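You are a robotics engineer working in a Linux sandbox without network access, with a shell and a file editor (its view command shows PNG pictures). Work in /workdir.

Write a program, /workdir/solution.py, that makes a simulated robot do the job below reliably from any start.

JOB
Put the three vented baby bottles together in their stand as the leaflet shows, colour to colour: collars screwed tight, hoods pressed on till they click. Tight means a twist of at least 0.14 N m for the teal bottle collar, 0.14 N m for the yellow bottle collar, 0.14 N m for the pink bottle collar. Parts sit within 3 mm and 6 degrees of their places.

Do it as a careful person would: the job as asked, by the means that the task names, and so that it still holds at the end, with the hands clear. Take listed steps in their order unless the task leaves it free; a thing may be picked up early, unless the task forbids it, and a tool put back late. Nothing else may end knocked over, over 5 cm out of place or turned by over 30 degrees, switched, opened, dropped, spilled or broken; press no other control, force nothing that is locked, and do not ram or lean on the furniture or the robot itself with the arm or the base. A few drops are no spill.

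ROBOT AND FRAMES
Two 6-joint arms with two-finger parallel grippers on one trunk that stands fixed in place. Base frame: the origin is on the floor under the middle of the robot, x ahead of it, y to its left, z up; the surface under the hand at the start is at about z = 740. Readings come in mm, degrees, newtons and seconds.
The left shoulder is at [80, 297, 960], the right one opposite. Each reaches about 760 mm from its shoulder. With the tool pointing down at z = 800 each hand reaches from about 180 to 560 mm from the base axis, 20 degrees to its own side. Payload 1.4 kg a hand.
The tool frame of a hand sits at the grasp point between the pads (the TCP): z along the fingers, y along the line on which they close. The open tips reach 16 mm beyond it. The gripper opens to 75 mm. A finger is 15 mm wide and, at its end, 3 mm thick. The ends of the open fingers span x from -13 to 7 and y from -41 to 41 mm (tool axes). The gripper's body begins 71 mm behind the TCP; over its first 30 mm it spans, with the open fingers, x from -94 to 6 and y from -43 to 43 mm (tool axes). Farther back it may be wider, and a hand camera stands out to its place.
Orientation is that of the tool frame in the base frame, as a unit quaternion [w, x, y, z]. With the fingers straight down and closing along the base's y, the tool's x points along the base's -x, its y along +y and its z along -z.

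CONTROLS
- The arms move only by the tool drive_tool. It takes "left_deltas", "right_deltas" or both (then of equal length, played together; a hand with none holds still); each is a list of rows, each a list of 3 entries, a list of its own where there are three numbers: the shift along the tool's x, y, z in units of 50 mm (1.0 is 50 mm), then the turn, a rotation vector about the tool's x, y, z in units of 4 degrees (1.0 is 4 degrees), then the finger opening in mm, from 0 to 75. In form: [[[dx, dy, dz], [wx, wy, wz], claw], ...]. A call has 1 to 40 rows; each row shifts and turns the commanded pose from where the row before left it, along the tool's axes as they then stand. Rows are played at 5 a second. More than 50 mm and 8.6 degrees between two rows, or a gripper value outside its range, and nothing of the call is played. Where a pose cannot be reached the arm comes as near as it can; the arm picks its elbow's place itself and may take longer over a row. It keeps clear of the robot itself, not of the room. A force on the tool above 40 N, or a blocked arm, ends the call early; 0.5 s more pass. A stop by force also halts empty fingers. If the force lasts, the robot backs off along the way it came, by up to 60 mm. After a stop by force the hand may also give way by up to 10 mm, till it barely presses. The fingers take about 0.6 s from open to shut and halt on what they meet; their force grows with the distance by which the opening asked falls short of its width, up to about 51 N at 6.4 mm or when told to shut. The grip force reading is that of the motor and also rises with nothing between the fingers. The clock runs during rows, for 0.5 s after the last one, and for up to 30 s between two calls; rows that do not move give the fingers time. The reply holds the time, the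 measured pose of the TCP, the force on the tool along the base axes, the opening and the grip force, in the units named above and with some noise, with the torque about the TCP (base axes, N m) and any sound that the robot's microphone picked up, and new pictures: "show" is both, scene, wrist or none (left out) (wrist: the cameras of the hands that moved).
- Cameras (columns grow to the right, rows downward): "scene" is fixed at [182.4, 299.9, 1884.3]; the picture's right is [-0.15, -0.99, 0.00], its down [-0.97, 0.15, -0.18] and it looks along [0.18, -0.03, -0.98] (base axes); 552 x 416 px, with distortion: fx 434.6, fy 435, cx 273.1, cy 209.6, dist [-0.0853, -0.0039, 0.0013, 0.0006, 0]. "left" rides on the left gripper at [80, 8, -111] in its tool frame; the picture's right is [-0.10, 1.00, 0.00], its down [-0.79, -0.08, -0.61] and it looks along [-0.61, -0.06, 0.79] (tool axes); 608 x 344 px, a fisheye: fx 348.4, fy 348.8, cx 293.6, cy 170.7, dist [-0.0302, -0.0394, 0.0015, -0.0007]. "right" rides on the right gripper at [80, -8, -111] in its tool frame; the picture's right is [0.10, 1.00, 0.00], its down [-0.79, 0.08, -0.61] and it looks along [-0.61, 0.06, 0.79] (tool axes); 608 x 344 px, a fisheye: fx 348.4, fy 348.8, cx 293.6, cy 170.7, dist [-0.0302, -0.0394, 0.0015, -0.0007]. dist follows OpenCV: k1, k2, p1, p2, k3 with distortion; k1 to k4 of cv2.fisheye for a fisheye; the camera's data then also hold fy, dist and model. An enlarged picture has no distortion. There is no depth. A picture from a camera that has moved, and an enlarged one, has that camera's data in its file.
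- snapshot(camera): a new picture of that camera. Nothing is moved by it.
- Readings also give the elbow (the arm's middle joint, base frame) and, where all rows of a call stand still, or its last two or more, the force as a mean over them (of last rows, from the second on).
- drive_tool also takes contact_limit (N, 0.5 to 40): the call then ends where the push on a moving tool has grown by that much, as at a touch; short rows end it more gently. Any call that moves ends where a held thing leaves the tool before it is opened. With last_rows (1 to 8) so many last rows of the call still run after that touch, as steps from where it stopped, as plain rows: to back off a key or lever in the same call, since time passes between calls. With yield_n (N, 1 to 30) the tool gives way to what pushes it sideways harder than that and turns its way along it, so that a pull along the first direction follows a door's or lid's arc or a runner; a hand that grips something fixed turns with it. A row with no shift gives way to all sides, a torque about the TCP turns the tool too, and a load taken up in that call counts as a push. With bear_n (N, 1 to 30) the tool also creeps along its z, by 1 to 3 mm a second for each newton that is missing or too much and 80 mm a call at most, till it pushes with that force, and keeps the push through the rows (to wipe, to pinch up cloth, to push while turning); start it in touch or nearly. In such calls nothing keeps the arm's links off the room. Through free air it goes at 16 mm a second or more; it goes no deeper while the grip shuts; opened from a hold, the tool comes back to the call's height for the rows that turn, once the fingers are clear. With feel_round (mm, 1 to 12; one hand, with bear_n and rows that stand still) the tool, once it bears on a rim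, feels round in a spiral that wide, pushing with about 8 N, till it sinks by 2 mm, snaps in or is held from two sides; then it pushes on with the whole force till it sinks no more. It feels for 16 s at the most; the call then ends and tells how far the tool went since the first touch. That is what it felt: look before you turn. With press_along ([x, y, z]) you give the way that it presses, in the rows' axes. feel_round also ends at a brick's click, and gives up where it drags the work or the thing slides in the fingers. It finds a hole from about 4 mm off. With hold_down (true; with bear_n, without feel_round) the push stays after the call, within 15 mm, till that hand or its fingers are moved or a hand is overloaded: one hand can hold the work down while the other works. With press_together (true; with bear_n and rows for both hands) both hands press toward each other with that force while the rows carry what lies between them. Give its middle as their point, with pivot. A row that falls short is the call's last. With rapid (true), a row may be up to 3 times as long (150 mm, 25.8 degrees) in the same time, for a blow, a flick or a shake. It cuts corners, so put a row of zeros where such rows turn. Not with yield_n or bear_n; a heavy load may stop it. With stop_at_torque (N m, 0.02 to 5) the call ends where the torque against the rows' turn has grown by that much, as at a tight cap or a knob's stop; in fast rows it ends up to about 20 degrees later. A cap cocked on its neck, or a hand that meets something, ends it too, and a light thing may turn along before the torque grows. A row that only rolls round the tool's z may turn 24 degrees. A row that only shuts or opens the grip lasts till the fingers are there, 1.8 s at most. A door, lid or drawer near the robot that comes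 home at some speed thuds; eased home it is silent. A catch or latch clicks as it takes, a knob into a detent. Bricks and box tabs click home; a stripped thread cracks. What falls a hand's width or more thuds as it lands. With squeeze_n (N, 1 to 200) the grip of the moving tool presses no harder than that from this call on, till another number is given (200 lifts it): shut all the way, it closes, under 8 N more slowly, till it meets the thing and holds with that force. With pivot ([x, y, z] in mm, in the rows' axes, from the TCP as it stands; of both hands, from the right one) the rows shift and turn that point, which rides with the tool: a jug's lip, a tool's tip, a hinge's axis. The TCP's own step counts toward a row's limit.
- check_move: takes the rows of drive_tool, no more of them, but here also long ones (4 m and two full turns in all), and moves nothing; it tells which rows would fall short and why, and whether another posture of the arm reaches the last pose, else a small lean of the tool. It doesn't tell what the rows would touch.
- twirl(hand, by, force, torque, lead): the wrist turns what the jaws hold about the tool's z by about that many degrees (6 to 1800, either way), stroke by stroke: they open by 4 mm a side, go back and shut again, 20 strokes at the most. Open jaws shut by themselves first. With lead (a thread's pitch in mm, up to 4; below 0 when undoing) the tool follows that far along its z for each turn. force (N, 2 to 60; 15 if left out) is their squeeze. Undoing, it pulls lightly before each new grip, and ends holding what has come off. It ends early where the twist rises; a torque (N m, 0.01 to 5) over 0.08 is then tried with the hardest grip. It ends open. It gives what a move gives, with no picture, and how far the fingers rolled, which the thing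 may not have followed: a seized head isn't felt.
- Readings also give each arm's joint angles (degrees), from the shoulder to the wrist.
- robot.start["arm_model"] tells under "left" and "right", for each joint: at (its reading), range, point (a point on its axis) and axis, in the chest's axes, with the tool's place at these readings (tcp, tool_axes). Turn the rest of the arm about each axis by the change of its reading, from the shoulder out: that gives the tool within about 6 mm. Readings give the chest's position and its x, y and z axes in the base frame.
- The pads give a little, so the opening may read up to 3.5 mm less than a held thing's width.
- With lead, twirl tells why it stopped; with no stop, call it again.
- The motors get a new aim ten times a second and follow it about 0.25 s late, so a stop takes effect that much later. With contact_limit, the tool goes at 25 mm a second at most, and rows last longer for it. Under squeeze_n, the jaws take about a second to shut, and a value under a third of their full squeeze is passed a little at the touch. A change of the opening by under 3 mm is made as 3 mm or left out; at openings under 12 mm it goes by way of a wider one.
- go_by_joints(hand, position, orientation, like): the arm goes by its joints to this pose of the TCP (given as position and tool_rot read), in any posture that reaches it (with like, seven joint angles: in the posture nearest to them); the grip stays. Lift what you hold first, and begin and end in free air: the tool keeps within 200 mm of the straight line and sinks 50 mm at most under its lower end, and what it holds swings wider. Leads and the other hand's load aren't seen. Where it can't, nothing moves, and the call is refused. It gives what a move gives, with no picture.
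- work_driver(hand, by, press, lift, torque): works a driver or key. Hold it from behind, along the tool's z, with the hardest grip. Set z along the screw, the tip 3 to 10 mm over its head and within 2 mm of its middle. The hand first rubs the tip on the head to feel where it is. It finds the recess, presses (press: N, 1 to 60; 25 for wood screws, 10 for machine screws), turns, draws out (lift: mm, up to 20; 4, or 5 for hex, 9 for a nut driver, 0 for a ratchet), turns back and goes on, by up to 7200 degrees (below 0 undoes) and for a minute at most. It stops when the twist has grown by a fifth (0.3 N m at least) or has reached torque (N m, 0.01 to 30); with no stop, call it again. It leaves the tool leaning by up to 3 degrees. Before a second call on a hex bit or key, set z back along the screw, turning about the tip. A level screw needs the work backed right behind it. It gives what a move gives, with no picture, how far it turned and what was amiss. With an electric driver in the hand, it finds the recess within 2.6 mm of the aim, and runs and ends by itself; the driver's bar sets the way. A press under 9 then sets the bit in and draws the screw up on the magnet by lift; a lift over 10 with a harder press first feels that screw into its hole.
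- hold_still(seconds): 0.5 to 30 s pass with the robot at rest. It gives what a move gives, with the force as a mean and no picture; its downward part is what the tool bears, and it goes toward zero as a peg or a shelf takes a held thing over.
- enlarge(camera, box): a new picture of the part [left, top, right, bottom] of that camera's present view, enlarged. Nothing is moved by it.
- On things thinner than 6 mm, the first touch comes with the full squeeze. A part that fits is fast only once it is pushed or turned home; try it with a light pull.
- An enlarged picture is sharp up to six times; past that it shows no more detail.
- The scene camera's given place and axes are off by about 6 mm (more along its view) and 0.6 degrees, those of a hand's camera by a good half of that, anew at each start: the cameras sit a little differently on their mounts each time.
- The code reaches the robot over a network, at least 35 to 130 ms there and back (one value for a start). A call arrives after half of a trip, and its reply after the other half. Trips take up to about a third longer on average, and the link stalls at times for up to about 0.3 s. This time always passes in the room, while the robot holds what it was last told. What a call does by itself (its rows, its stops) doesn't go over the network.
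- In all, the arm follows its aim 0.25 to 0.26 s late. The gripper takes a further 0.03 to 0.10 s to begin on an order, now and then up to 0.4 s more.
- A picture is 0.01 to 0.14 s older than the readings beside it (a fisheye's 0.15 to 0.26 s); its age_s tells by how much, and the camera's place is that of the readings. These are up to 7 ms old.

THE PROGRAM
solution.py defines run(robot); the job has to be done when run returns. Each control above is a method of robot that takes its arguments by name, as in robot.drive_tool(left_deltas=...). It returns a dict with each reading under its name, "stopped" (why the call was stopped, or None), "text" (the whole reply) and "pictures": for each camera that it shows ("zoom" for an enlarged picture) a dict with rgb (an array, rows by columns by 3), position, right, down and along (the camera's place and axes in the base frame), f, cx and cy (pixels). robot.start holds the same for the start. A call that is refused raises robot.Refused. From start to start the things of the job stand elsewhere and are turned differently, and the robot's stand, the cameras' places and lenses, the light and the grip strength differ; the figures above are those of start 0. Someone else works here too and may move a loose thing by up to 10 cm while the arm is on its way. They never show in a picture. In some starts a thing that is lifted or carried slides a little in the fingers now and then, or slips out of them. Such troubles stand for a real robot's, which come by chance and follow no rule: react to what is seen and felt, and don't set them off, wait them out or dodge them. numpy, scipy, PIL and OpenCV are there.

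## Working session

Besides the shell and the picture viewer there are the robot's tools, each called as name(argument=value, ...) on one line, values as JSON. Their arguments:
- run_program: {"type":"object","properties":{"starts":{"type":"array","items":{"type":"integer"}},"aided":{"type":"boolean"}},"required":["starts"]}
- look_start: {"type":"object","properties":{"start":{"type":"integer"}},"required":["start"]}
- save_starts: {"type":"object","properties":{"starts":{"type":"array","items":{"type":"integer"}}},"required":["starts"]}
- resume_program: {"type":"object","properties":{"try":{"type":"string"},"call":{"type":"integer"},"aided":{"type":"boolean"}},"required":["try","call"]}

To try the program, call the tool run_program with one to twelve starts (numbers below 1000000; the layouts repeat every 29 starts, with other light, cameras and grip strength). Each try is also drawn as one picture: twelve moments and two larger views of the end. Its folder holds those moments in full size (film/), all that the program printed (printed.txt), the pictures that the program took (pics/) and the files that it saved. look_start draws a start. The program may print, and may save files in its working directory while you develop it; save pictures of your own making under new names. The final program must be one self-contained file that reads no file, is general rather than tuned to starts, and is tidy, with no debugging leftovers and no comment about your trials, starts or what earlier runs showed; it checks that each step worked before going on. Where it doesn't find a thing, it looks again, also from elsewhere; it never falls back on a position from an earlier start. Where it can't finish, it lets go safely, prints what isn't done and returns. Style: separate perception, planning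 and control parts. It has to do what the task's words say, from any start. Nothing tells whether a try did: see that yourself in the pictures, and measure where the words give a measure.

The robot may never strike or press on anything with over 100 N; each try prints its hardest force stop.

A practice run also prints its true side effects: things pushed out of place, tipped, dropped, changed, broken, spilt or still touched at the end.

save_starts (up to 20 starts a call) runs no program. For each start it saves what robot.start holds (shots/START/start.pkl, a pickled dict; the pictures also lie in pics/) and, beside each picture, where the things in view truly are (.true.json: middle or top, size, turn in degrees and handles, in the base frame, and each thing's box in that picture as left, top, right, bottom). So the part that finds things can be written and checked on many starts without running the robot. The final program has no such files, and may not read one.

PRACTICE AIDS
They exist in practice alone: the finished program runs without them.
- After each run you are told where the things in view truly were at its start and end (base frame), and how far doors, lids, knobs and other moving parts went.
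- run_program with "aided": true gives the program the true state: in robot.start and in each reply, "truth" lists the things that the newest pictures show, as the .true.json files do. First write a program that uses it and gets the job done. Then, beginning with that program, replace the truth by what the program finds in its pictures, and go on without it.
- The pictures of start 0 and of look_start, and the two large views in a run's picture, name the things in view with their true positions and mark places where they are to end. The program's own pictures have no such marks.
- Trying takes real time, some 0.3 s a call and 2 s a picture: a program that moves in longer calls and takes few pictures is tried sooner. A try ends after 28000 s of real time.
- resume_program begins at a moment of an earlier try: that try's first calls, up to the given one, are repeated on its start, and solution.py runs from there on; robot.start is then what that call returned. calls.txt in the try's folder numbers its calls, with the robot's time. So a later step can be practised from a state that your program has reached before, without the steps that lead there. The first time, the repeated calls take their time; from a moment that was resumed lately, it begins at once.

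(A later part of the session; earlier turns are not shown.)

```bash
cd /workdir && cat src/c_finding.py src/d_atlas.py
```

```text
# ======================================================================================
# Perception, part 2: finding things by their colour and confirming them by their edges.
# ======================================================================================

COLOURS = ("teal", "yellow", "pink")
HUES = {"teal": (180, 16, 0.2), "pink": (13, 22, 0.18), "yellow": (-72, 18, 0.24)}
MATERIALS = {"bottle": "white", "capped": "white", "vent": "blue", "teat": "yellow"}
OTHER_TILTS = {"well": (), "bottle": (90, 180), "capped": (90,), "vent": (78, 180), "teat": (108,),
               "collar": (90, 180), "hood": (92, 180)}
RACK_HEIGHT = 82.0
HANGING = RACK_HEIGHT - 66.5


def ramp(values, low, high):
    return np.clip((values - low) / (high - low), 0, 1).astype(np.float32)


class Palette:
    """How well each pixel of a view matches each material, with the blue table as the white balance."""

    def __init__(self, view):
        logs = np.log(cv2.GaussianBlur(view.rgb.astype(np.float32), (0, 0), 0.7) + 8)
        chroma, light = logs[..., 0] - logs[..., 1] + 1j * (logs[..., 2] - logs[..., 1]), logs.max(2)
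        table = (np.abs(chroma - (-0.2 + 0.13j)) < 0.16) & (light > 3.7)
        if table.mean() > 0.02:
            chroma = chroma - np.median(chroma.real[table]) - 1j * np.median(chroma.imag[table]) + (-0.2 + 0.13j)
        light = light - (np.median(light[table]) if table.mean() > 0.02 else 4.6)
        self.chroma = chroma - (0.02 - 0.07j)
        depth, lit = np.abs(self.chroma), ramp(light, -1.5, -1.1)
        self.maps = {name: self.near_hue(hue, width) * ramp(depth, 0.7 * least, 1.3 * least) * lit
                     for name, (hue, width, least) in HUES.items()}
        bluish = self.near_hue(140, 14) * lit
        self.maps["blue"] = bluish * ramp(depth + 0.15 * np.clip(light, -0.4, 0.7), 0.39, 0.47)
        self.maps["table"] = bluish * ramp(depth, 0.1, 0.18) * (1 - self.maps["blue"])
        greenish = ramp((self.chroma * np.exp(130j * DEG)).real, 0.045, 0.085)
        self.maps["green"] = greenish * ramp(-depth, -0.3, -0.22) * ramp(light, -0.4, -0.1)
        self.maps["white"] = (1 - greenish) * ramp(-depth, -0.22, -0.14) * ramp(light, -0.1, 0.25)
        self.maps["paper"] = ramp(self.chroma.real, -0.1, -0.04) * ramp(light, -0.1, 0.25)

    def near_hue(self, hue, width):
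        return ramp(-np.abs(np.angle(self.chroma * np.exp(-1j * hue * DEG))), -(width + 8) * DEG, -width * DEG)


def material(body):
    return MATERIALS.get(body.kind, body.colour)


def resting(part, xy, tilt=0.0, yaw=0.0):
    """A part at rest on the table with its middle over xy and its axis tilted toward the yaw."""
    axis, lowest = UP * np.cos(tilt) + heading(yaw) * np.sin(tilt), part.shape.corners @ [-np.sin(tilt), np.cos(tilt)]
    return part.moved(np.r_[xy - axis[:2] * part.shape.height / 2, TABLE - lowest.min()], axis)


def stands(body):
    return abs(body.axis[2]) > 0.999 and not hangs(body)


def hangs(body):
    return body.kind == "vent" and body.axis[2] > 0.9 and body.foot[2] > TABLE + 8


def inner_pixels(view, body, others):
    """Pixels just inside the part of a body's outline that the view can show."""
    edges = Edges.of(view, body, others)
    return (edges.pixels - edges.across * max(1.5, 2 / view.pixel_size(body.middle())))[edges.outline]


def colour_share(view, body, others, image):
    """How much of a body is marked in an image of one material, or None if too little of the body shows."""
    pixels = inner_pixels(view, body, others)
    return float(sample(image, pixels).mean()) if len(pixels) >= 12 else None


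def miscoloured(view, body, others):
    """Whether a coloured part plainly has one of the other colours."""
    return body.kind not in MATERIALS and any((colour_share(view, body, others, view.palette().maps[colour]) or 0) > 0.6
                                              for colour in besides(COLOURS, body.colour))


def blot_out(view, body, image):
    rings = heading(np.arange(0, 360, 20) * DEG) @ body.axes().T
    circles = [view.project(body.at(h) + (r + 1) * rings) for r, h in body.shape.corners]
    if (body.middle() - view.eye) @ view.axes[:, 2] > 40:
        for pair in zip(circles, circles[1:]):
            cv2.fillConvexPoly(image, cv2.convexHull(np.vstack(pair).round().astype(np.int32)), 0)


def band_colour(view, bottle, others):
    """The colour of the band round a bottle's shoulder, where the view shows it plainly."""
    out = heading(np.arange(0, 360, 8) * DEG) @ bottle.axes().T
    band, wall = bottle.at(76.8) + 26.3 * out, bottle.at(68) + 26.3 * out
    plain = view.clear(view.project(band)) & (np.linalg.norm(view.project(band) - view.project(wall), axis=1) > 3)
    plain &= (unit(view.eye - band) * out).sum(1) > 0.25
    for screen in others:
        plain[plain] = ~screen.screens(band[plain], view.eye)
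    if plain.sum() >= 5:
        chroma = view.palette().chroma
        tints = np.array([sample(np.dstack([chroma.real, chroma.imag]).astype(np.float32), view.project(points[plain]))
                          for points in (band, wall)])
        tint = np.median(tints[0] - tints[1], axis=0) @ [1, 1j]
        for colour in COLOURS:
            if abs(tint) > 0.12 and abs(np.angle(tint * np.exp(-1j * HUES[colour][0] * DEG))) < 28 * DEG:
                return colour
    return None


class Slab:
    """A flat rectangle, given by its middle and its two half sides."""

    def __init__(self, middle, first, second):
        self.frame = np.array([middle, first, second], float)

    def placed(self, xy, yaw):
        middle, first, second = self.frame @ rot_z(yaw).T
        return Slab(middle + [*xy, TABLE], first, second)

    def points(self, spacing):
        a, b = (np.linspace(-1, 1, int(2 * np.linalg.norm(side) / spacing) + 2) for side in self.frame[1:])
        return np.array([(1, *pair) for pair in itertools.product(a, b)]) @ self.frame

    def coordinates(self, points):
        middle, first, second = self.frame
        return (points - middle) @ np.linalg.inv([first, second, unit(np.cross(first, second))])

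    def screens(self, points, eye):
        near, far = self.coordinates(points), self.coordinates(eye)
        crossing = near + (far - near) * near[:, 2:] / (near[:, 2:] - far[2] + 1e-9)
        return (near[:, 2] * far[2] < 0) & (np.abs(crossing[:, :2]) < 1).all(1)


RACK = [Slab((0, 0, RACK_HEIGHT), (25, 0, 0), (0, 89, 0)), Slab((0, 0, 3), (39, 0, 0), (0, 90, 0)),
        Slab((0, 88, 42), (25, 0, 0), (0, 0, 40)), Slab((0, -88, 42), (25, 0, 0), (0, 0, 40))]
LEAFLET = [Slab((72, 0, 130), (72, 0, 130), (0, 210, 0)), Slab((75, 0, 2), (75, 0, 0), (0, 210, 0))]


class Plan:
    """Views redrawn as seen from above, in layers at different heights over the table."""

    CELL = 3.0
    LOW, HIGH = np.array([150.0, -600.0]), np.array([840.0, 800.0])

    def __init__(self, views, around=None, reach=None):
        self.views, self.layers = views, {}
        self.maps = [{name: image.copy() for name, image in view.palette().maps.items()} for view in views]
        self.corner, end = (self.LOW, self.HIGH) if around is None else (around[:2] - reach, around[:2] + reach)
        self.cells = np.stack(np.meshgrid(*(np.arange(a, b, self.CELL) for a, b in zip(self.corner, end)),
                                          indexing="ij"), -1)

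    def layer(self, height, name=None):
        """In how many views each cell shows this material, or without a name shows at all."""
        if height not in self.layers:
            points = np.dstack([self.cells, np.full(self.cells.shape[:2], TABLE + height)])
            pixels = [view.project(points) for view in self.views]
            self.layers[height] = [(p, view.clear(p) & ((points - view.eye) @ view.axes[:, 2] > 20))
                                   for view, p in zip(self.views, pixels)]
        if (height, name) not in self.layers:
            self.layers[height, name] = sum(shown * (np.float32(1) if name is None else sample(maps[name], p))
                                            for maps, (p, shown) in zip(self.maps, self.layers[height]))
        return self.layers[height, name]

    def grid(self, radius):
        steps = np.arange(-int(radius / self.CELL), int(radius / self.CELL) + 1) * self.CELL
        return np.stack(np.meshgrid(steps, steps, indexing="ij"), -1)

    def overlap(self, height, name, stencil):
        return cv2.filter2D(self.layer(height, name), -1, stencil.astype(np.float32), borderType=cv2.BORDER_CONSTANT)

    def likeness(self, body):
        """How much each cell looks as if this body, given with its middle over the origin, stood there."""
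        grid = self.grid(np.hypot(body.shape.radius, np.hypot(*body.axis[:2]) * body.shape.height / 2) + 10)
        merit, shown, cells = 0, 0, 1e-9
        for height in range(8, 108, 10):
            inside = body.shape.contains((np.dstack([grid, np.full(grid.shape[:2], TABLE + height)]) - body.foot)
                                         @ body.axes()).astype(np.uint8)
            if inside.any():
                halo = cv2.dilate(inside, np.ones((7, 7))) - cv2.dilate(inside, np.ones((3, 3)))
                merit += self.overlap(height, material(body), inside - 0.6 * halo * (inside.sum() / halo.sum()))
                shown += self.overlap(height, None, inside)
                cells += inside.sum()
        return merit / np.maximum(shown, 0.7 * cells)

    def fixture(self, patches):
        """The best place and yaw for patches (height, material, x, y, half depth, half width), and its merit."""
        grid, best = self.grid(max(abs(patch[3]) + patch[5] for patch in patches) + 20), (0, None, None)
        for yaw in np.arange(-40, 40.1, 2.5) * DEG:
            own = grid @ rot_z(yaw)[:2, :2]
            stencils = [(height, name, (np.abs(own - (x, y)) < half).all(-1)) for height, name, x, y, *half in patches]
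            shares = [self.overlap(height, name, stencil) / (self.overlap(height, None, stencil) + 0.2 * stencil.sum())
                      for height, name, stencil in stencils]
            merit = np.prod(shares[:3], axis=0) * (1 + sum(shares[3:])) / (1 + len(shares[3:]))
            best = max(best, (merit.max(), self.cells.reshape(-1, 2)[merit.argmax()], yaw), key=lambda found: found[0])
        return best


def find_fixtures(views):
    """The slabs of the drying rack and of the leaflet on its easel."""
    plan = Plan(views)
    rack = plan.fixture([(RACK_HEIGHT, "green", 0, 0, 25, 89), (3, "green", 0, 0, 39, 90)])
    leaflet = plan.fixture([(0, "paper", 14, 0, 14, 205), (0, "table", -10, 0, 10, 205), (120, "paper", 66, 0, 20, 205)]
                           + [(0, name, 8, side * y, 8, 15) for name, y in (("paper", 195), ("table", 228)) for side in (-1, 1)])
    return [[slab.placed(*found[1:]) for slab in slabs] if found[0] > 0.08 else []
            for slabs, found in ((RACK, rack), (LEAFLET, leaflet))]


def confirm(view, guess, others):
    """Fits a guessed part to the view; returns how well its whole outline is borne out, and the part."""
    edges = Edges.of(view, guess, others)
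    if edges.outline.sum() < 14:
        return 0, guess
    steps = np.arange(-6, 6.1, min(1.5, 1.5 * view.pixel_size(guess.foot)))
    shifts = np.array(list(itertools.product(steps, steps, [0])))
    moves = view.project(guess.middle() + shifts) - view.project(guess.middle())
    guess = guess.moved(guess.foot + shifts[edges.evidence(view, edges.pixels + moves[:, None]).argmax()])
    fit = Fit(view, guess, others, (4, 4, 0.5), 0 if stands(guess) else 5 * DEG)
    return fit.quality * min(1, 0.25 + fit.shown), fit.body


def clash(a, b):
    """Whether two parts would take up the same room."""
    spans = [np.array([body.at(h) for h in np.linspace(0.2, 0.8, 4) * body.shape.height]) for body in (a, b)]
    nearest = np.linalg.norm((spans[0][:, None] - spans[1])[..., :2], axis=2).min()
    return nearest < 0.7 * max(a.shape.radius, b.shape.radius) + 6


def overlap_in(view, a, b):
    """Whether two parts would cover much the same pixels of a view."""
    heads = [view.project(body.at(75) if body.kind == "vent" else body.middle()) for body in (a, b)]
    return np.linalg.norm(heads[0] - heads[1]) * view.pixel_size(a.foot) < max(a.shape.radius, b.shape.radius)


def has_support(body, slabs):
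    """Whether a part is on the table, or else has the rack's top under its head."""
    return not hangs(body) or any(np.linalg.norm(slab.points(4) - body.at(67), axis=1).min() < 19 for slab in slabs[:1])


def likely_places(plan, part, toppled):
    """Ways in which a part could be at rest, in the order in which the colours speak for them."""
    models = [resting(part, (0, 0))]
    if part.kind == "vent":
        models.append(models[0].moved(models[0].foot + HANGING * UP))
    if toppled:
        models += [resting(part, (0, 0), tilt * DEG, yaw * DEG) for tilt in OTHER_TILTS[part.kind]
                   for yaw in (range(0, 360, 15) if tilt < 180 else [0])]
    guesses = []
    for model in models:
        merit = cv2.GaussianBlur(plan.likeness(model), (0, 0), 0.7)
        peaks = (merit == cv2.dilate(merit, np.ones((9, 9)))) & (merit > 0.25)
        guesses += [(m, model.moved(model.foot + [*xy, 0])) for m, xy in zip(merit[peaks], plan.cells[peaks])]
    return [guess for _, guess in sorted(guesses, key=lambda pair: -pair[0])]


def find_parts(plan, wanted, known, slabs, toppled=False):
    """Parts like the wanted ones that a view shows besides the known ones, with their merits."""
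    view, maps, found, parts = plan.views[0], plan.maps[0], [], {}
    for body in known:
        blot_out(view, body, maps[material(body)])
    for part in wanted:
        guesses = (guess for guess in likely_places(plan, part, toppled)
                   if has_support(guess, slabs) and not any(clash(guess, body) for body in known))
        count = 40 if toppled else 6 if part.colour else 16
        found += [confirm(view, guess, known + slabs) for guess in itertools.islice(guesses, count)]
    for merit, body in sorted(found, key=lambda pair: -pair[0] - 0.1 * hangs(pair[1])):
        if merit > 0.62 and not any(clash(body, other) for other in (*parts, *known)):
            if (colour_share(view, body, [*parts, *known, *slabs], maps[material(body)]) or 0) > 0.55:
                parts[body] = merit
                blot_out(view, body, maps[material(body)])
    return parts


# ======================================================================================
# Perception, part 3: one filter for the errors of arms and cameras and the parts' places.
# ======================================================================================

def besides(things, *excluded):
    return [thing for thing in things if thing not in excluded]


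def register(view, bodies, screens, doubt, prior):
    """Corrects the pose of a view by the bodies in it; doubt is the angle by which they may seem off."""
    def all_edges(spacing):
        found = [Edges.of(view, body, besides(screens, body), spacing) for body in bodies]
        return Edges.joined([edges.only(edges.outline) for edges in found])

    if doubt > 0.35 * DEG:
        edges = all_edges(5)
        if len(edges) < 10:
            return
        edges = edges.only(np.unique(np.linspace(0, len(edges) - 1, 250).astype(int)))
        best, sweep = (0, view.axes), np.arange(-20, 21) * 0.4 * DEG
        sweep = sweep[np.abs(sweep) <= 3 * doubt]
        for roll in sweep[np.abs(np.arange(len(sweep)) - len(sweep) // 2) % 4 == 0]:
            turns = np.array(list(itertools.product(sweep, sweep, [roll])))
            choices = view.axes @ Rotation.from_rotvec(turns).as_matrix()
            merits = edges.evidence(view, view.project_own((edges.points - view.eye) @ choices))
            best = max(best, (merits.max(), choices[merits.argmax()]), key=lambda choice: choice[0])
        view.axes = best[1]
    total = np.zeros(6)
    for reach in (10, 8, 6, 4, 3, 2) if doubt > 0.7 * DEG else (4, 2):
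        edges = all_edges(6)
        if len(edges) < 10:
            return
        step, _ = robust_step(view.leverage(edges), *edges.match(view, reach), reach / 3, 4 * prior, -total)
        view.shift(step)
        total += step


class Atlas:
    """A Kalman filter over the scene camera's error, both arms' errors and the foot of every known part."""

    COLUMNS = {"scene": np.arange(6), "left": np.arange(6, 33), "right": np.arange(33, 60)}
    JITTER = np.diag(np.r_[np.full(3, 0.3), np.full(3, 0.1 * DEG)] ** 2)
    DRIFT = np.r_[np.array([0.03, 0.03, 0.03, 0.05, 0.05, 0.05]) * DEG, np.zeros(21)]

    def __init__(self):
        self.models = {side: ArmModel(side) for side in SIDES}
        self.state = np.r_[np.zeros(6), ArmModel.EXPECTED, ArmModel.EXPECTED]
        self.covariance = np.diag(np.r_[7, 7, 9, np.full(3, 0.6 * DEG), ArmModel.SPREAD, ArmModel.SPREAD] ** 2)
        self.bodies = []

    def columns(self, body):
        return 60 + 3 * self.bodies.index(body) + np.arange(3)

    def add(self, body, spread=(30, 30, 0.3)):
        self.bodies.append(body)
        self.state = np.r_[self.state, body.foot]
        self.covariance = np.pad(self.covariance, (0, 3))
        self.loosen(body, spread)

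    def remove(self, body):
        columns = self.columns(body)
        self.state = np.delete(self.state, columns)
        self.covariance = np.delete(np.delete(self.covariance, columns, 0), columns, 1)
        self.bodies.remove(body)

    def loosen(self, body, spread):
        columns = self.columns(body)
        self.covariance[columns, columns] += np.square(spread)

    def adopt(self, state, covariance):
        self.state, self.covariance = state, (covariance + covariance.T) / 2
        for side, model in self.models.items():
            model.errors = state[self.COLUMNS[side]]
        for body, foot in zip(self.bodies, state[60:].reshape(-1, 3)):
            body.foot = foot.copy()

    def learn_mount(self, side, picture, gap):
        """Takes the hand camera's place on its gripper from the outline of the open fingers."""
        model, view, columns = self.models[side], View(picture), self.COLUMNS[side][ArmModel.MOUNT]
        view.eye, view.axes = model.mount()
        information = fit_mount(view, gap)
        seen = np.r_[view.eye - model.nominal_mount[0], turn_of(view.axes @ model.nominal_mount[1].T)]
        noise = 4 * np.linalg.inv(information + 1e-4 * np.eye(6)) + self.JITTER
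        gain = self.covariance[:, columns] @ np.linalg.inv(self.covariance[np.ix_(columns, columns)] + noise)
        self.adopt(self.state + gain @ (seen - self.state[columns]), self.covariance - gain @ self.covariance[columns])

    def sight_lines(self, camera, bodies, state):
        """The bodies' middles in a camera's axes, and how they follow the state and the camera's pose."""
        columns = self.COLUMNS[camera.name]
        eye, axes = camera.pose(state[columns])
        nudged = [camera.pose(state[columns] + 1e-5 * e) for e in np.eye(len(columns))]
        by_errors = np.array([np.r_[e - eye, turn_of(a @ axes.T)] for e, a in nudged]).T / 1e-5
        rays = np.array([state[self.columns(body)] + body.middle() - body.foot - eye for body in bodies])
        by_pose = np.vstack([axes.T @ np.hstack([-np.eye(3), np.cross(np.eye(3), ray)]) for ray in rays])
        by_state = np.zeros((len(by_pose), len(state)))
        by_state[:, columns] = by_pose @ by_errors
        for k, body in enumerate(bodies):
            by_state[3 * k:3 * k + 3, self.columns(body)] = axes.T
        return (rays @ axes).ravel(), by_state, by_pose, by_errors

    def landmarks(self, view):
        shown = [body for body in self.bodies if view.shows(view.project(body.middle()), -15)
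                 and (body.middle() - view.eye) @ view.axes[:, 2] > 40]
        return sorted(shown, key=lambda body: np.linalg.norm(body.middle() - view.eye))

    def orient(self, view, camera, screens):
        """Finds the pose of a new view from the known parts in it."""
        columns, bodies = self.COLUMNS[camera.name], self.landmarks(view)[:12]
        if camera.name in SIDES:
            self.covariance[columns, columns] += self.DRIFT ** 2
        if bodies:
            rays, by_state, _, by_errors = self.sight_lines(camera, bodies, self.state)
            spreads = np.diag(by_state @ self.covariance @ by_state.T).reshape(-1, 3)[:, :2].mean(1)
            doubt = np.median(np.sqrt(spreads) / np.linalg.norm(rays.reshape(-1, 3), axis=1))
            prior = by_errors @ self.covariance[np.ix_(columns, columns)] @ by_errors.T + 9 * self.JITTER
            register(view, bodies, screens, doubt, np.linalg.inv(prior))

    def learn(self, view, camera, screens, most=None, among=None):
        """Updates everything from an oriented view; returns the parts that it shows where they were thought."""
        fits = {body: Fit(view, body, besides(screens, body), reaches=(4, 2, 1.5))
                for body in self.landmarks(view)[:most] if among is None or body in among}
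        bodies = [body for body, fit in fits.items() if fit.quality > 0.55 and fit.count >= 14]
        while bodies:
            seen = np.ravel([(fits[body].body.middle() - view.eye) @ view.axes for body in bodies])
            noise = block_diag(*(view.axes.T @ fits[body].scatter(view) @ view.axes for body in bodies))
            state = self.state
            for _ in range(2):
                rays, by_state, by_pose, _ = self.sight_lines(camera, bodies, state)
                surprise = seen - rays + by_state @ (state - self.state)
                weight = np.linalg.inv(by_state @ self.covariance @ by_state.T + by_pose @ self.JITTER @ by_pose.T + noise)
                gain = self.covariance @ by_state.T @ weight
                state = self.state + gain @ surprise
            pulls = (weight @ surprise).reshape(-1, 3)
            oddness = [pull @ np.linalg.solve(weight[3 * k:3 * k + 3, 3 * k:3 * k + 3], pull)
                       for k, pull in enumerate(pulls)]
            if max(oddness) < 25:
                self.adopt(state, self.covariance - gain @ by_state @ self.covariance)
                break
            del bodies[int(np.argmax(oddness))]
        view.eye, view.axes = camera.pose(self.state[self.COLUMNS[camera.name]])
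        return bodies


class SceneCamera:
    name = "scene"

    def __init__(self, view):
        self.eye, self.axes = view.eye, view.axes

    def pose(self, errors):
        return self.eye + errors[:3], turn(errors[3:]) @ self.axes


class HandCamera:
    def __init__(self, side, q, slack):
        self.name, self.q, self.slack, self.model = side, q, slack, ArmModel(side)

    def pose(self, errors):
        self.model.errors = errors
        return self.model.camera(self.q, self.slack)
```

```bash
cd /workdir && cat src/e_eyes.py src/f_planning.py
```

```text
# ======================================================================================
# Perception, part 4: taking pictures and keeping track of every part.
# ======================================================================================

INVENTORY = [(kind, colour) for kind in ("well", "collar", "hood") for colour in COLOURS] \
    + [(kind, None) for kind in ("bottle", "vent", "teat")] * 3


class Eyes:
    """Knows what is where: the loose parts and wells (in the atlas), what the wells hold, and the fixtures."""

    def __init__(self, robot, arms, atlas):
        self.robot, self.arms, self.atlas = robot, arms, atlas
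        self.stacks = {colour: [] for colour in COLOURS}
        self.inventory = list(INVENTORY)
        self.slabs, self.merits, self.confirmed = [], {}, []

    def known(self, kind, colour=None):
        """The loose parts or wells of a kind, the surest first."""
        bodies = [body for body in self.atlas.bodies if body.kind == kind and colour in (None, body.colour)]
        return sorted(bodies, key=lambda body: -self.merits[body])

    def well(self, colour):
        return next(iter(self.known("well", colour)), None)

    def held(self):
        return [arm.held.carried(*arm.pose()) for arm in self.arms.values() if arm.held]

    def stacked(self):
        return [part for well in self.known("well") for part in well.contents()]

    def things(self):
        return self.atlas.bodies + self.stacked() + self.slabs

    def note(self, body, merit=1.0, spread=(30, 30, 0.3)):
        if body.kind == "well":
            body.stack = self.stacks[body.colour]
        self.atlas.add(body, spread)
        self.merits[body] = merit

    def forget(self, body):
        if body in self.merits:
            self.atlas.remove(body)
            del self.merits[body]

    def patterns(self, entries):
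        return [Body(kind, colour, np.zeros(3), stack=self.stacks[colour] if kind == "well" else ())
                for kind, colour in dict.fromkeys(entries)]

    def missing(self):
        """Patterns of the parts whose place isn't known."""
        present = self.atlas.bodies + [part for stack in self.stacks.values() for part in stack] + self.held()
        return self.patterns((kind, colour) for kind, colour in self.inventory if self.inventory.count((kind, colour))
                             > sum(body.kind == kind and colour in (None, body.colour) for body in present))

    def unite(self, colour):
        """From now on a bottle and what is screwed onto it count as one part."""
        for entry in (("bottle", None), ("vent", None), ("teat", None), ("collar", colour)):
            self.inventory.remove(entry)
        self.inventory.append(("capped", colour))
        self.stacks[colour][:] = [Body("capped", colour, self.stacks[colour][0].foot)]

    def scene_view(self):
        """The scene camera's picture of the table, put together from enlarged tiles."""
        whole = View(self.robot.start["pictures"]["scene"])
        corners = whole.project(list(itertools.product((150, 480, 820), (-550, 100, 750), (TABLE, TABLE + 120))))
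        low, high = np.maximum(corners.min(0), 0), np.minimum(corners.max(0), whole.size)
        cuts = [np.linspace(a, b, int((b - a) / 220) + 2) for a, b in zip(low, high)]
        boxes = [np.clip([left - 8, top - 8, right + 8, bottom + 8], 0, np.tile(whole.size, 2))
                 for left, right in zip(cuts[0], cuts[0][1:]) for top, bottom in zip(cuts[1], cuts[1][1:])]
        view = View(mosaic([self.robot.enlarge(camera="scene", box=box.astype(int).tolist())["pictures"]["zoom"]
                            for box in boxes]))
        return view, SceneCamera(view)

    def hand_view(self, arm, calibrate):
        picture = self.robot.snapshot(camera=arm.side)["pictures"][arm.side]
        if calibrate:
            self.atlas.learn_mount(arm.side, picture, arm.gap)
        return View(picture), HandCamera(arm.side, arm.q, arm.slack)

    def look(self, arm=None, survey=False, toppled=False):
        """Takes a picture with a hand's camera or the scene's and brings the knowledge up to date by it."""
        view, camera = self.hand_view(arm, survey) if arm else self.scene_view()
        view.eye, view.axes = camera.pose(self.atlas.state[Atlas.COLUMNS[camera.name]])
        if arm:
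            hide_fingers(view, *arm.pose(), arm.gap)
        self.atlas.orient(view, camera, self.things() + self.held())
        self.confirmed = self.review(view, camera, 10 if arm and not survey else 30)
        self.discover(view, camera, self.confirmed, self.patterns(self.inventory) if survey else self.missing(), toppled)
        return view

    def review(self, view, camera, most):
        """Learns from the parts that are where they were, and forgets those where the bare table shows."""
        screens = self.things() + self.held()
        confirmed = self.atlas.learn(view, camera, screens, most)
        for body in self.atlas.landmarks(view):
            others = besides(screens, body)
            if body in confirmed and not miscoloured(view, body, others):
                self.merits[body] += 1
                if body.kind == "bottle":
                    body.colour = band_colour(view, body, others) or body.colour
            elif body in confirmed or (colour_share(view, body, others, view.palette().maps["table"]) or 0) > 0.7:
                self.forget(body)
        return [body for body in confirmed if body in self.merits]

    def discover(self, view, camera, confirmed, wanted, toppled):
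        """Searches a view for parts; a find replaces a part of its kind that wasn't confirmed in that spot."""
        if not wanted:
            return
        doubtful = [body for body in self.atlas.landmarks(view) if body not in confirmed]
        known = besides(self.atlas.bodies, *doubtful) + self.stacked() + self.held()
        found = find_parts(Plan([view]), wanted, known, self.slabs, toppled)
        for body, merit in found.items():
            rivals = [other for other in doubtful if other in self.merits and material(other) == material(body)
                      and overlap_in(view, body, other)]
            if all(self.merits[rival] < 2.5 for rival in rivals) and not any(
                    clash(body, other) for other in besides(self.atlas.bodies, *rivals)):
                for rival in rivals:
                    self.forget(rival)
                if body.kind == "bottle":
                    body.colour = band_colour(view, body, known + besides(found, body))
                self.note(body, merit, (30, 30, 0.3 if stands(body) else 2))
        self.confirmed += self.atlas.learn(view, camera, self.things() + self.held(), among=list(found))

    def locate(self, view, guess, sway=0.0, besides_it=()):
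        """A close measurement of a part that is about where it is thought to be, or None if it isn't there."""
        others = [thing for thing in (*self.things(), *self.held(), *besides_it)
                  if not (isinstance(thing, Body) and thing.kind == guess.kind and np.allclose(thing.foot, guess.foot, atol=9))]
        _, guess = confirm(view, guess, others)
        fit = Fit(view, guess, others, (3, 3, 2), sway)
        return fit.body if fit.quality > 0.5 and fit.count >= 25 else None

    def refit_held(self, view, arm):
        """Measures how the part sits in the fingers, allowing that it has slid or swung; tells whether it could."""
        tcp, axes = arm.pose()
        others, known = self.things(), arm.held.carried(tcp, axes)
        best = Fit(view, known, others, (2, 2, 2), 1.5 * DEG)
        if best.quality < 0.7:
            pinch, guesses = tcp + axes @ PINCH, []
            shifts = np.array(list(itertools.product(np.arange(-9, 9.1), [0], np.arange(-9, 14.1)))) @ axes.T
            for angle in np.arange(-30, 31, 5) * DEG:
                swung = known.within(pinch, np.eye(3)).carried(pinch, turn(angle * axes[:, 1]))
                edges = Edges.of(view, swung, others, 8)
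                if len(edges) >= 10:
                    merits = edges.evidence(view, view.project(edges.points + shifts[:, None]))
                    guesses.append((merits.max(), swung.moved(swung.foot + shifts[merits.argmax()])))
            for _, guess in sorted(guesses, key=lambda pair: -pair[0])[:3]:
                fit = Fit(view, guess, others, (2, 2, 2), 3 * DEG)
                best = fit if fit.quality > best.quality + 0.1 else best
        if best.quality > 0.35:
            arm.held = best.body.within(tcp, axes)
        return best.quality > 0.35


# ======================================================================================
# Planning: how to hold each part, which arm takes it, and the ways between the things.
# ======================================================================================

class Setback(Exception):
    """A step did not work out; the job looks again and retries it."""


Handling = collections.namedtuple("Handling", "grip width squeeze seat entry narrow")
Handling.__doc__ = """The height at which a part is pinched, its width there and the squeeze (N); the height of its foot
in the stand, how far above that it is clear of what lies below, and how far above it the close fit begins."""
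HANDLING = {"bottle": Handling(64.0, 52.0, 25, 8.0, 24.0, 22.0),
            "vent": Handling(84.5, 14.0, 15, 44.0, 72.0, 4.0),
            "teat": Handling(10.5, 29.0, 8, 118.0, 13.0, 2.5),
            "collar": Handling(9.5, 49.0, 25, 109.0, 49.0, 8.0),
            "capped": Handling(105.5, 49.0, 35, 8.0, 24.0, 22.0),
            "hood": Handling(13.0, 50.5, 30, 120.0, 38.0, 3.0)}
LEANS = np.array([-30, -20, -10, 0, 8, 15, 22, 28, 34, 40, 45, 49, 52, 55, 64]) * DEG
APPROACH = 75.0
HEADROOM = 14.0
PARKED = {"left": np.array([65, -35, 130, 70, 0, 0]) * DEG, "right": np.array([-12, -35, 130, 70, 0, 0]) * DEG}
LOOKOUTS = {"left": np.array([(25, -25, 130, 60, 0, -15), (-5, -15, 115, 75, 0, 20), (-45, -25, 130, 60, 0, 0),
                              (-25, 0, 110, 70, 12, -25), (10, -35, 130, 70, 0, 0)]) * DEG,
            "right": np.array([(10, -25, 130, 60, 0, 15), (45, -25, 130, 60, 0, -10), (25, 0, 110, 70, -12, 25),
                               (0, -35, 130, 70, 0, 0)]) * DEG}

Move = collections.namedtuple("Move", "cost side part held spot")
Move.__doc__ = "An arm takes a part so that it sits as held in the tool's frame; spot is a stopover on the table, if any."


def opening_for(part):
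    return min(HANDLING[part.kind].width + 18, WIDEST)


def in_hand(part, lean, height=None):
    """A part in the frame of the tool that pinches it with this lean against its axis."""
    axis = UP @ tool_axes(0, lean)
    height = height or HANDLING[part.kind].grip + 2 * ramp(lean, 35 * DEG, 52 * DEG)
    return part.moved(PINCH - axis * height, axis)


def carrying(held, place, axes, spins=0.0):
    """The tool's pose nearest to these axes that has the held part at a place, then spun round the part's axis."""
    frame = place.axes()
    axes = frame @ rot_z(spins) @ frame.T @ swing(axes @ held.axis, place.axis) @ axes
    return place.foot - axes @ held.foot, axes


def way_out(place, axes):
    """The shift that takes a part clear of the table or of what it sits in."""
    if place.foot[2] < TABLE + 4 or place.axis[2] < 0.9:
        return HEADROOM * UP - 20 * axes[..., 2]
    return (HEADROOM + HANDLING[place.kind].entry) * UP


def filled(corners, spacing):
    """Points on all lines between the corners of a convex body."""
    share = np.linspace(0, 1, 40)[:, None, None, None]
    points = (corners[:, None] * share + corners * (1 - share)).reshape(-1, 3)
    return points[np.unique(np.round(points / spacing), axis=0, return_index=True)[1]]


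def box(low, high):
    return np.array(list(itertools.product(*zip(low, high))), float)


@functools.lru_cache(maxsize=None)
def hand_points(side, opening):
    """Points on the fingers, the gripper's body and its camera, in the tool's frame."""
    finger = np.vstack([filled(piece, spacing) for piece, spacing in zip(FINGER_PIECES, (3, 9, 22))])
    camera = np.array([87, -8 * SIDES[side], -124])
    return np.vstack([(finger + [0, opening / 2, 0]) * [1, sign, 1] for sign in (-1, 1)] + [
        filled(box((-74, -30, -230), (-14, 30, -90)), 30), camera + filled(box([-12] * 3, [12] * 3), 12) @ rot_y(38 * DEG),
        np.linspace((0, 0, -125), camera, 10)])


def strain(q):
    """How awkward postures are: near a joint's limit or with the wrist far round."""
    margin = freedom(q)
    cost = (8 * DEG / np.maximum(margin, DEG)) ** 2 + (q[..., 4] / (45 * DEG)) ** 2 + (q[..., 5] / (110 * DEG)) ** 2
    return np.where(margin > 2.5 * DEG, cost, np.inf)


class Terrain:
    """How high things stand over each spot of the table, grown by several margins."""

    CELL, CORNER, SIZE = 2.0, np.array([60.0, -700.0]), np.array([440, 780])
    MARGINS = np.array([0, 2, 4, 7, 11, 16, 24])
    PENALTIES = np.array([300, 50, 16, 6, 2.2, 0.8, 0.25, 0])

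    def __init__(self, points, wall):
        heights = np.zeros(self.SIZE, np.float32)
        np.maximum.at(heights, self.cells(points), points[:, 2])
        x, y = self.CORNER[:, None, None] + self.CELL * np.indices(self.SIZE)
        heights[(x < 165) & (np.abs(y) < 425)] = 895
        heights[(y < wall) | (x > 900) | (x > 790) & (y < -280)] = 1200
        discs = (cv2.getStructuringElement(cv2.MORPH_ELLIPSE, (m // 2 * 2 + 1,) * 2) for m in self.MARGINS)
        self.levels = np.dstack([cv2.dilate(heights, disc) + m for disc, m in zip(discs, self.MARGINS.tolist())])

    def cells(self, points):
        index = np.clip(((points[..., :2] - self.CORNER) / self.CELL + 0.5).astype(int), 0, self.SIZE - 1)
        return index[..., 0], index[..., 1]

    def crowding(self, points, table_weights=1.0):
        """A cost for each set of points that grows as it nears something."""
        kept = (points[..., 2:] > self.levels[self.cells(points)]).all(-2).sum(-1)
        over_table = np.searchsorted(self.MARGINS, ((points[..., 2] - TABLE) * table_weights).min(-1))
        return self.PENALTIES[np.minimum(kept, over_table)]

    def cost(self, cloud, tcps, axes):
        """The crowding of points in a tool's frame at some poses; the fingertips may come close to the table."""
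        return self.crowding(tcps[..., None, :] + cloud @ axes.swapaxes(-1, -2), 1 + 11 * ramp(cloud[:, 2], -30, 0))

    def sight_cost(self, eyes, point):
        """A cost for each eye whose line of sight to a point is cut."""
        lines = point + unit(eyes - point)[..., None, :] * np.arange(45, 260, 6)[:, None]
        return np.minimum(self.crowding(lines, 9.0), 20) / 4


class Planner:
    """Chooses grips, stopovers and routes from what the eyes know."""

    RAISE = np.array([0, -1, 0, 0.8, 0, 0]) * DEG
    SPINS = np.arange(360, 0, -6) * DEG
    DIRECT = 22.0

    def __init__(self, eyes, arms):
        self.eyes, self.arms, self.wall = eyes, arms, -470.0

    def terrain(self, without=None, more=()):
        """The terrain of all things but a part itself and those on one plumb line with it."""
        bodies = self.eyes.atlas.bodies + self.eyes.stacked()
        self.wall = min([self.wall] + [body.foot[1] - 110 for body in bodies if self.eyes.merits.get(body, 0) > 2])
        plates = [well.at(8) + r * heading(np.arange(120) * 3 * DEG) for well in self.eyes.known("well") for r in (36, 45)]
        bodies = [body for body in bodies if without is None or flat_distance(body.middle(), without.middle()) > 12]
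        return Terrain(np.vstack([np.zeros((1, 3)), *plates, *more]
                                 + [thing.points(2.5) for thing in bodies + self.eyes.slabs]), self.wall)

    def cloud(self, arm):
        hand = hand_points(arm.side, round(arm.gap))
        return np.vstack([hand, arm.held.points(8)]) if arm.held else hand

    def spin_costs(self, side, held, place, terrain, and_ways=True):
        """The cost of holding a part at a place at each spin, and of the ways to and from there."""
        model, cloud = self.arms[side].model, hand_points(side, opening_for(held))
        tcps, axes = carrying(held, place, np.eye(3), self.SPINS)
        poses = np.array([tcps + way_out(place, axes)] + [tcps - k * APPROACH * axes[..., 2] for k in (0, 0.4, 1)]
                         if and_ways else [tcps])
        costs = strain(model.joints(poses, axes)).max(0)
        fit = np.isfinite(costs)
        if fit.any():
            costs[fit] += terrain.cost(cloud, poses[:, fit], axes[fit]).max(0)
            costs[fit] += terrain.sight_cost(poses[-1, fit] + axes[fit] @ model.mount()[0], place.at(HANDLING[held.kind].grip))
        return costs, axes

    def stance(self, side, held, place, terrain=None):
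        """The least cost of having a held part at a place, and the tool's axes for it."""
        costs, axes = self.spin_costs(side, held, place, terrain or self.terrain(place))
        return costs.min(), axes[costs.argmin()]

    def grips(self, place, terrain=None):
        """For each arm and lean, the cost of holding a part at this place."""
        terrain = terrain or self.terrain(place)
        return np.array([[self.stance(side, in_hand(place, lean), place, terrain)[0] for lean in LEANS] for side in SIDES])

    def move(self, part, at_start, at_end, spot=None):
        costs = at_start + at_end + ((LEANS - 12 * DEG) / (25 * DEG)) ** 2
        arm, lean = np.unravel_index(costs.argmin(), costs.shape)
        return Move(costs.min(), list(SIDES)[arm], part, in_hand(part, LEANS[lean]), spot)

    def free_spots(self, part, terrain, count):
        """Upright places for a part on free table, the roomiest and most central first."""
        spots = np.array(list(itertools.product(range(270, 531, 20), range(-240, 461, 20), [TABLE])))
        costs = np.hypot(spots[:, 0] - 370, spots[:, 1] * 0.6) / 50
        for radius, height, weight in ((28, 1, 1), (50, 1, 0.01), (75, 50, 0.01), (110, 60, 0.005)):
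            disc = np.vstack([heading(np.arange(24) * 15 * DEG) * radius * k for k in (1, 0.5)])
            costs += weight * terrain.crowding(spots[:, None] + disc + height * UP, 99.0)
        chosen = []
        for spot in spots[np.argsort(costs)]:
            if len(chosen) < count and all(flat_distance(spot, other.foot) > 45 for other in chosen):
                chosen.append(part.moved(spot, UP))
        return chosen

    def best_move(self, errands):
        """The best first move for any of the errands (part, seat, added cost), by way of a stopover if need be."""
        grips = functools.lru_cache(maxsize=None)(self.grips)
        direct = []
        for part, seat, extra in errands:
            direct.append((self.move(part, grips(part), grips(seat) + extra), seat))
        best = min(direct, key=lambda pair: pair[0].cost)
        if best[0].cost > self.DIRECT:
            part, seat, extra = min(errands, key=lambda errand: grips(errand[0]).min() + grips(errand[1]).min() + errand[2])
            terrain = self.terrain(part)
            for spot in self.free_spots(part, terrain, 6):
                onward = self.move(spot, grips(spot, terrain), grips(seat)).cost + extra + 6
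                best = min(best, (self.move(part, grips(part), grips(spot, terrain) + onward, spot), seat),
                           key=lambda pair: pair[0].cost)
        if best[0].cost > 200:
            raise Setback(f"no way to take the {best[0].part}")
        return best

    def stopover(self, arm):
        """A place on the table for the part in an arm's hand."""
        terrain = self.terrain()
        return min(self.free_spots(arm.held, terrain, 14), key=lambda spot: self.stance(arm.side, arm.held, spot, terrain)[0])

    def stroke(self, side, held, place, terrain):
        """The widest clockwise turn round a part's axis: its cost, the tool's axes at its start, and its angle."""
        costs, axes = self.spin_costs(side, held, place, terrain, and_ways=False)
        best = (np.inf, axes[0], 0)
        for steps in (25, 20, 16, 13, 10, 8, 6, 4):
            worst = np.max([np.roll(costs, -k) for k in range(steps + 1)], axis=0) + 60 / steps
            best = min(best, (worst.min(), axes[worst.argmin()], steps * 6 * DEG), key=lambda choice: choice[0])
        return best

    def screwing(self, collar):
        """The arm, the grip, the first axes and the angle of the strokes that run a collar down in the stand."""
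        terrain, choices = self.terrain(collar), []
        for side, lean in itertools.product(SIDES, LEANS[LEANS > 0]):
            held = in_hand(collar, lean)
            cost, axes, angle = self.stroke(side, held, collar, terrain)
            choices.append((cost + ((lean - 14 * DEG) / (15 * DEG)) ** 2, side, held, axes, angle))
        best = min(choices, key=lambda choice: choice[0])
        if best[0] > 200:
            raise Setback(f"no way to turn the {collar}")
        return best[1:]

    def meeting(self, arm, helper):
        """Where an arm holds a bottle out for its helper: the place, the arm's axes and stroke, the helper's grip and axes."""
        terrain, choices, s = self.terrain(), [], SIDES[arm.side]
        held = in_hand(arm.held, 90 * DEG, 32)
        for x, y, z, bearing, tilt in itertools.product((340, 390), (20, 70), (900, 940, 980), (55, 80), (50, 65)):
            axis = UP * np.cos(tilt * DEG) - heading(s * bearing * DEG) * np.sin(tilt * DEG)
            place = arm.held.moved(np.array([x, -s * y, z]) - axis * HANDLING["capped"].grip, axis)
            cost, axes, angle = self.stroke(arm.side, arm.held, place, terrain)
            costs, helper_axes = self.spin_costs(helper.side, held, place, terrain)
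            cost += costs.min() + 3 * terrain.crowding(place.points(8) - 12 * UP) + z / 60
            choices.append((cost, place, axes, angle, held, helper_axes[costs.argmin()]))
        return min(choices, key=lambda choice: choice[0])[1:]

    def vantages(self, arm, body, near):
        """Postures from which a hand's camera sees a part from well above, the best first; near is where it goes next."""
        point = body.at(0.7 * body.shape.height)
        bearing = np.arctan2(*(point - arm_base(arm.side))[1::-1])
        turns, leans, aside, far = np.array(list(itertools.product(
            np.arange(-60, 61, 20) * DEG, np.arange(-25, 46, 14) * DEG, (-0.36, 0.36) if arm.held else (0,),
            (260, 320, 400)))).T
        axes = tool_axes(bearing + turns, leans)
        eyes = point - far[:, None] * (axes @ unit(np.c_[np.full(len(far), -0.42), aside, np.ones(len(far))])[..., None])[..., 0]
        tcps = eyes - axes @ arm.model.mount()[0]
        q, terrain = arm.model.joints(tcps, axes), self.terrain()
        costs = (strain(q) + 3 * terrain.cost(self.cloud(arm), tcps - 15 * UP, axes) + 2 * self.terrain(body).sight_cost(eyes, point)
                 + far / 80 + np.maximum(900 - tcps[:, 2], 0) / 8 + np.nan_to_num(np.abs(q - near).max(1)) + leans ** 2)
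        return q[np.argsort(costs)[:np.isfinite(costs).sum()]]

    def route(self, arm, goal, more=()):
        """A path of joint angles to a goal that rises over whatever is in the way."""
        if not freedom(goal) > 0:
            raise Setback("a place is out of reach")
        paths = []
        for first, last in itertools.product((0, 4, 9, 15, 23), repeat=2):
            corners = np.clip([arm.q, arm.q + first * self.RAISE, goal + last * self.RAISE, goal], JOINT_LOW, JOINT_HIGH)
            legs = np.vstack([np.linspace(a, b, n) for a, b, n in zip(corners, corners[1:], (6, 24, 6))])
            paths.append(np.vstack([(legs[:-2] + legs[1:-1] + legs[2:]) / 3, goal]))
        tcps, axes = arm.model.tool(np.array(paths))
        crowding = self.terrain(more=more).cost(self.cloud(arm), tcps - 10 * UP, axes)
        steps = np.linalg.norm(np.diff(tcps, axis=1, prepend=tcps[:, :1]), axis=2)
        return paths[(steps * (1 + 6 * crowding)).sum(1).argmin()]
```

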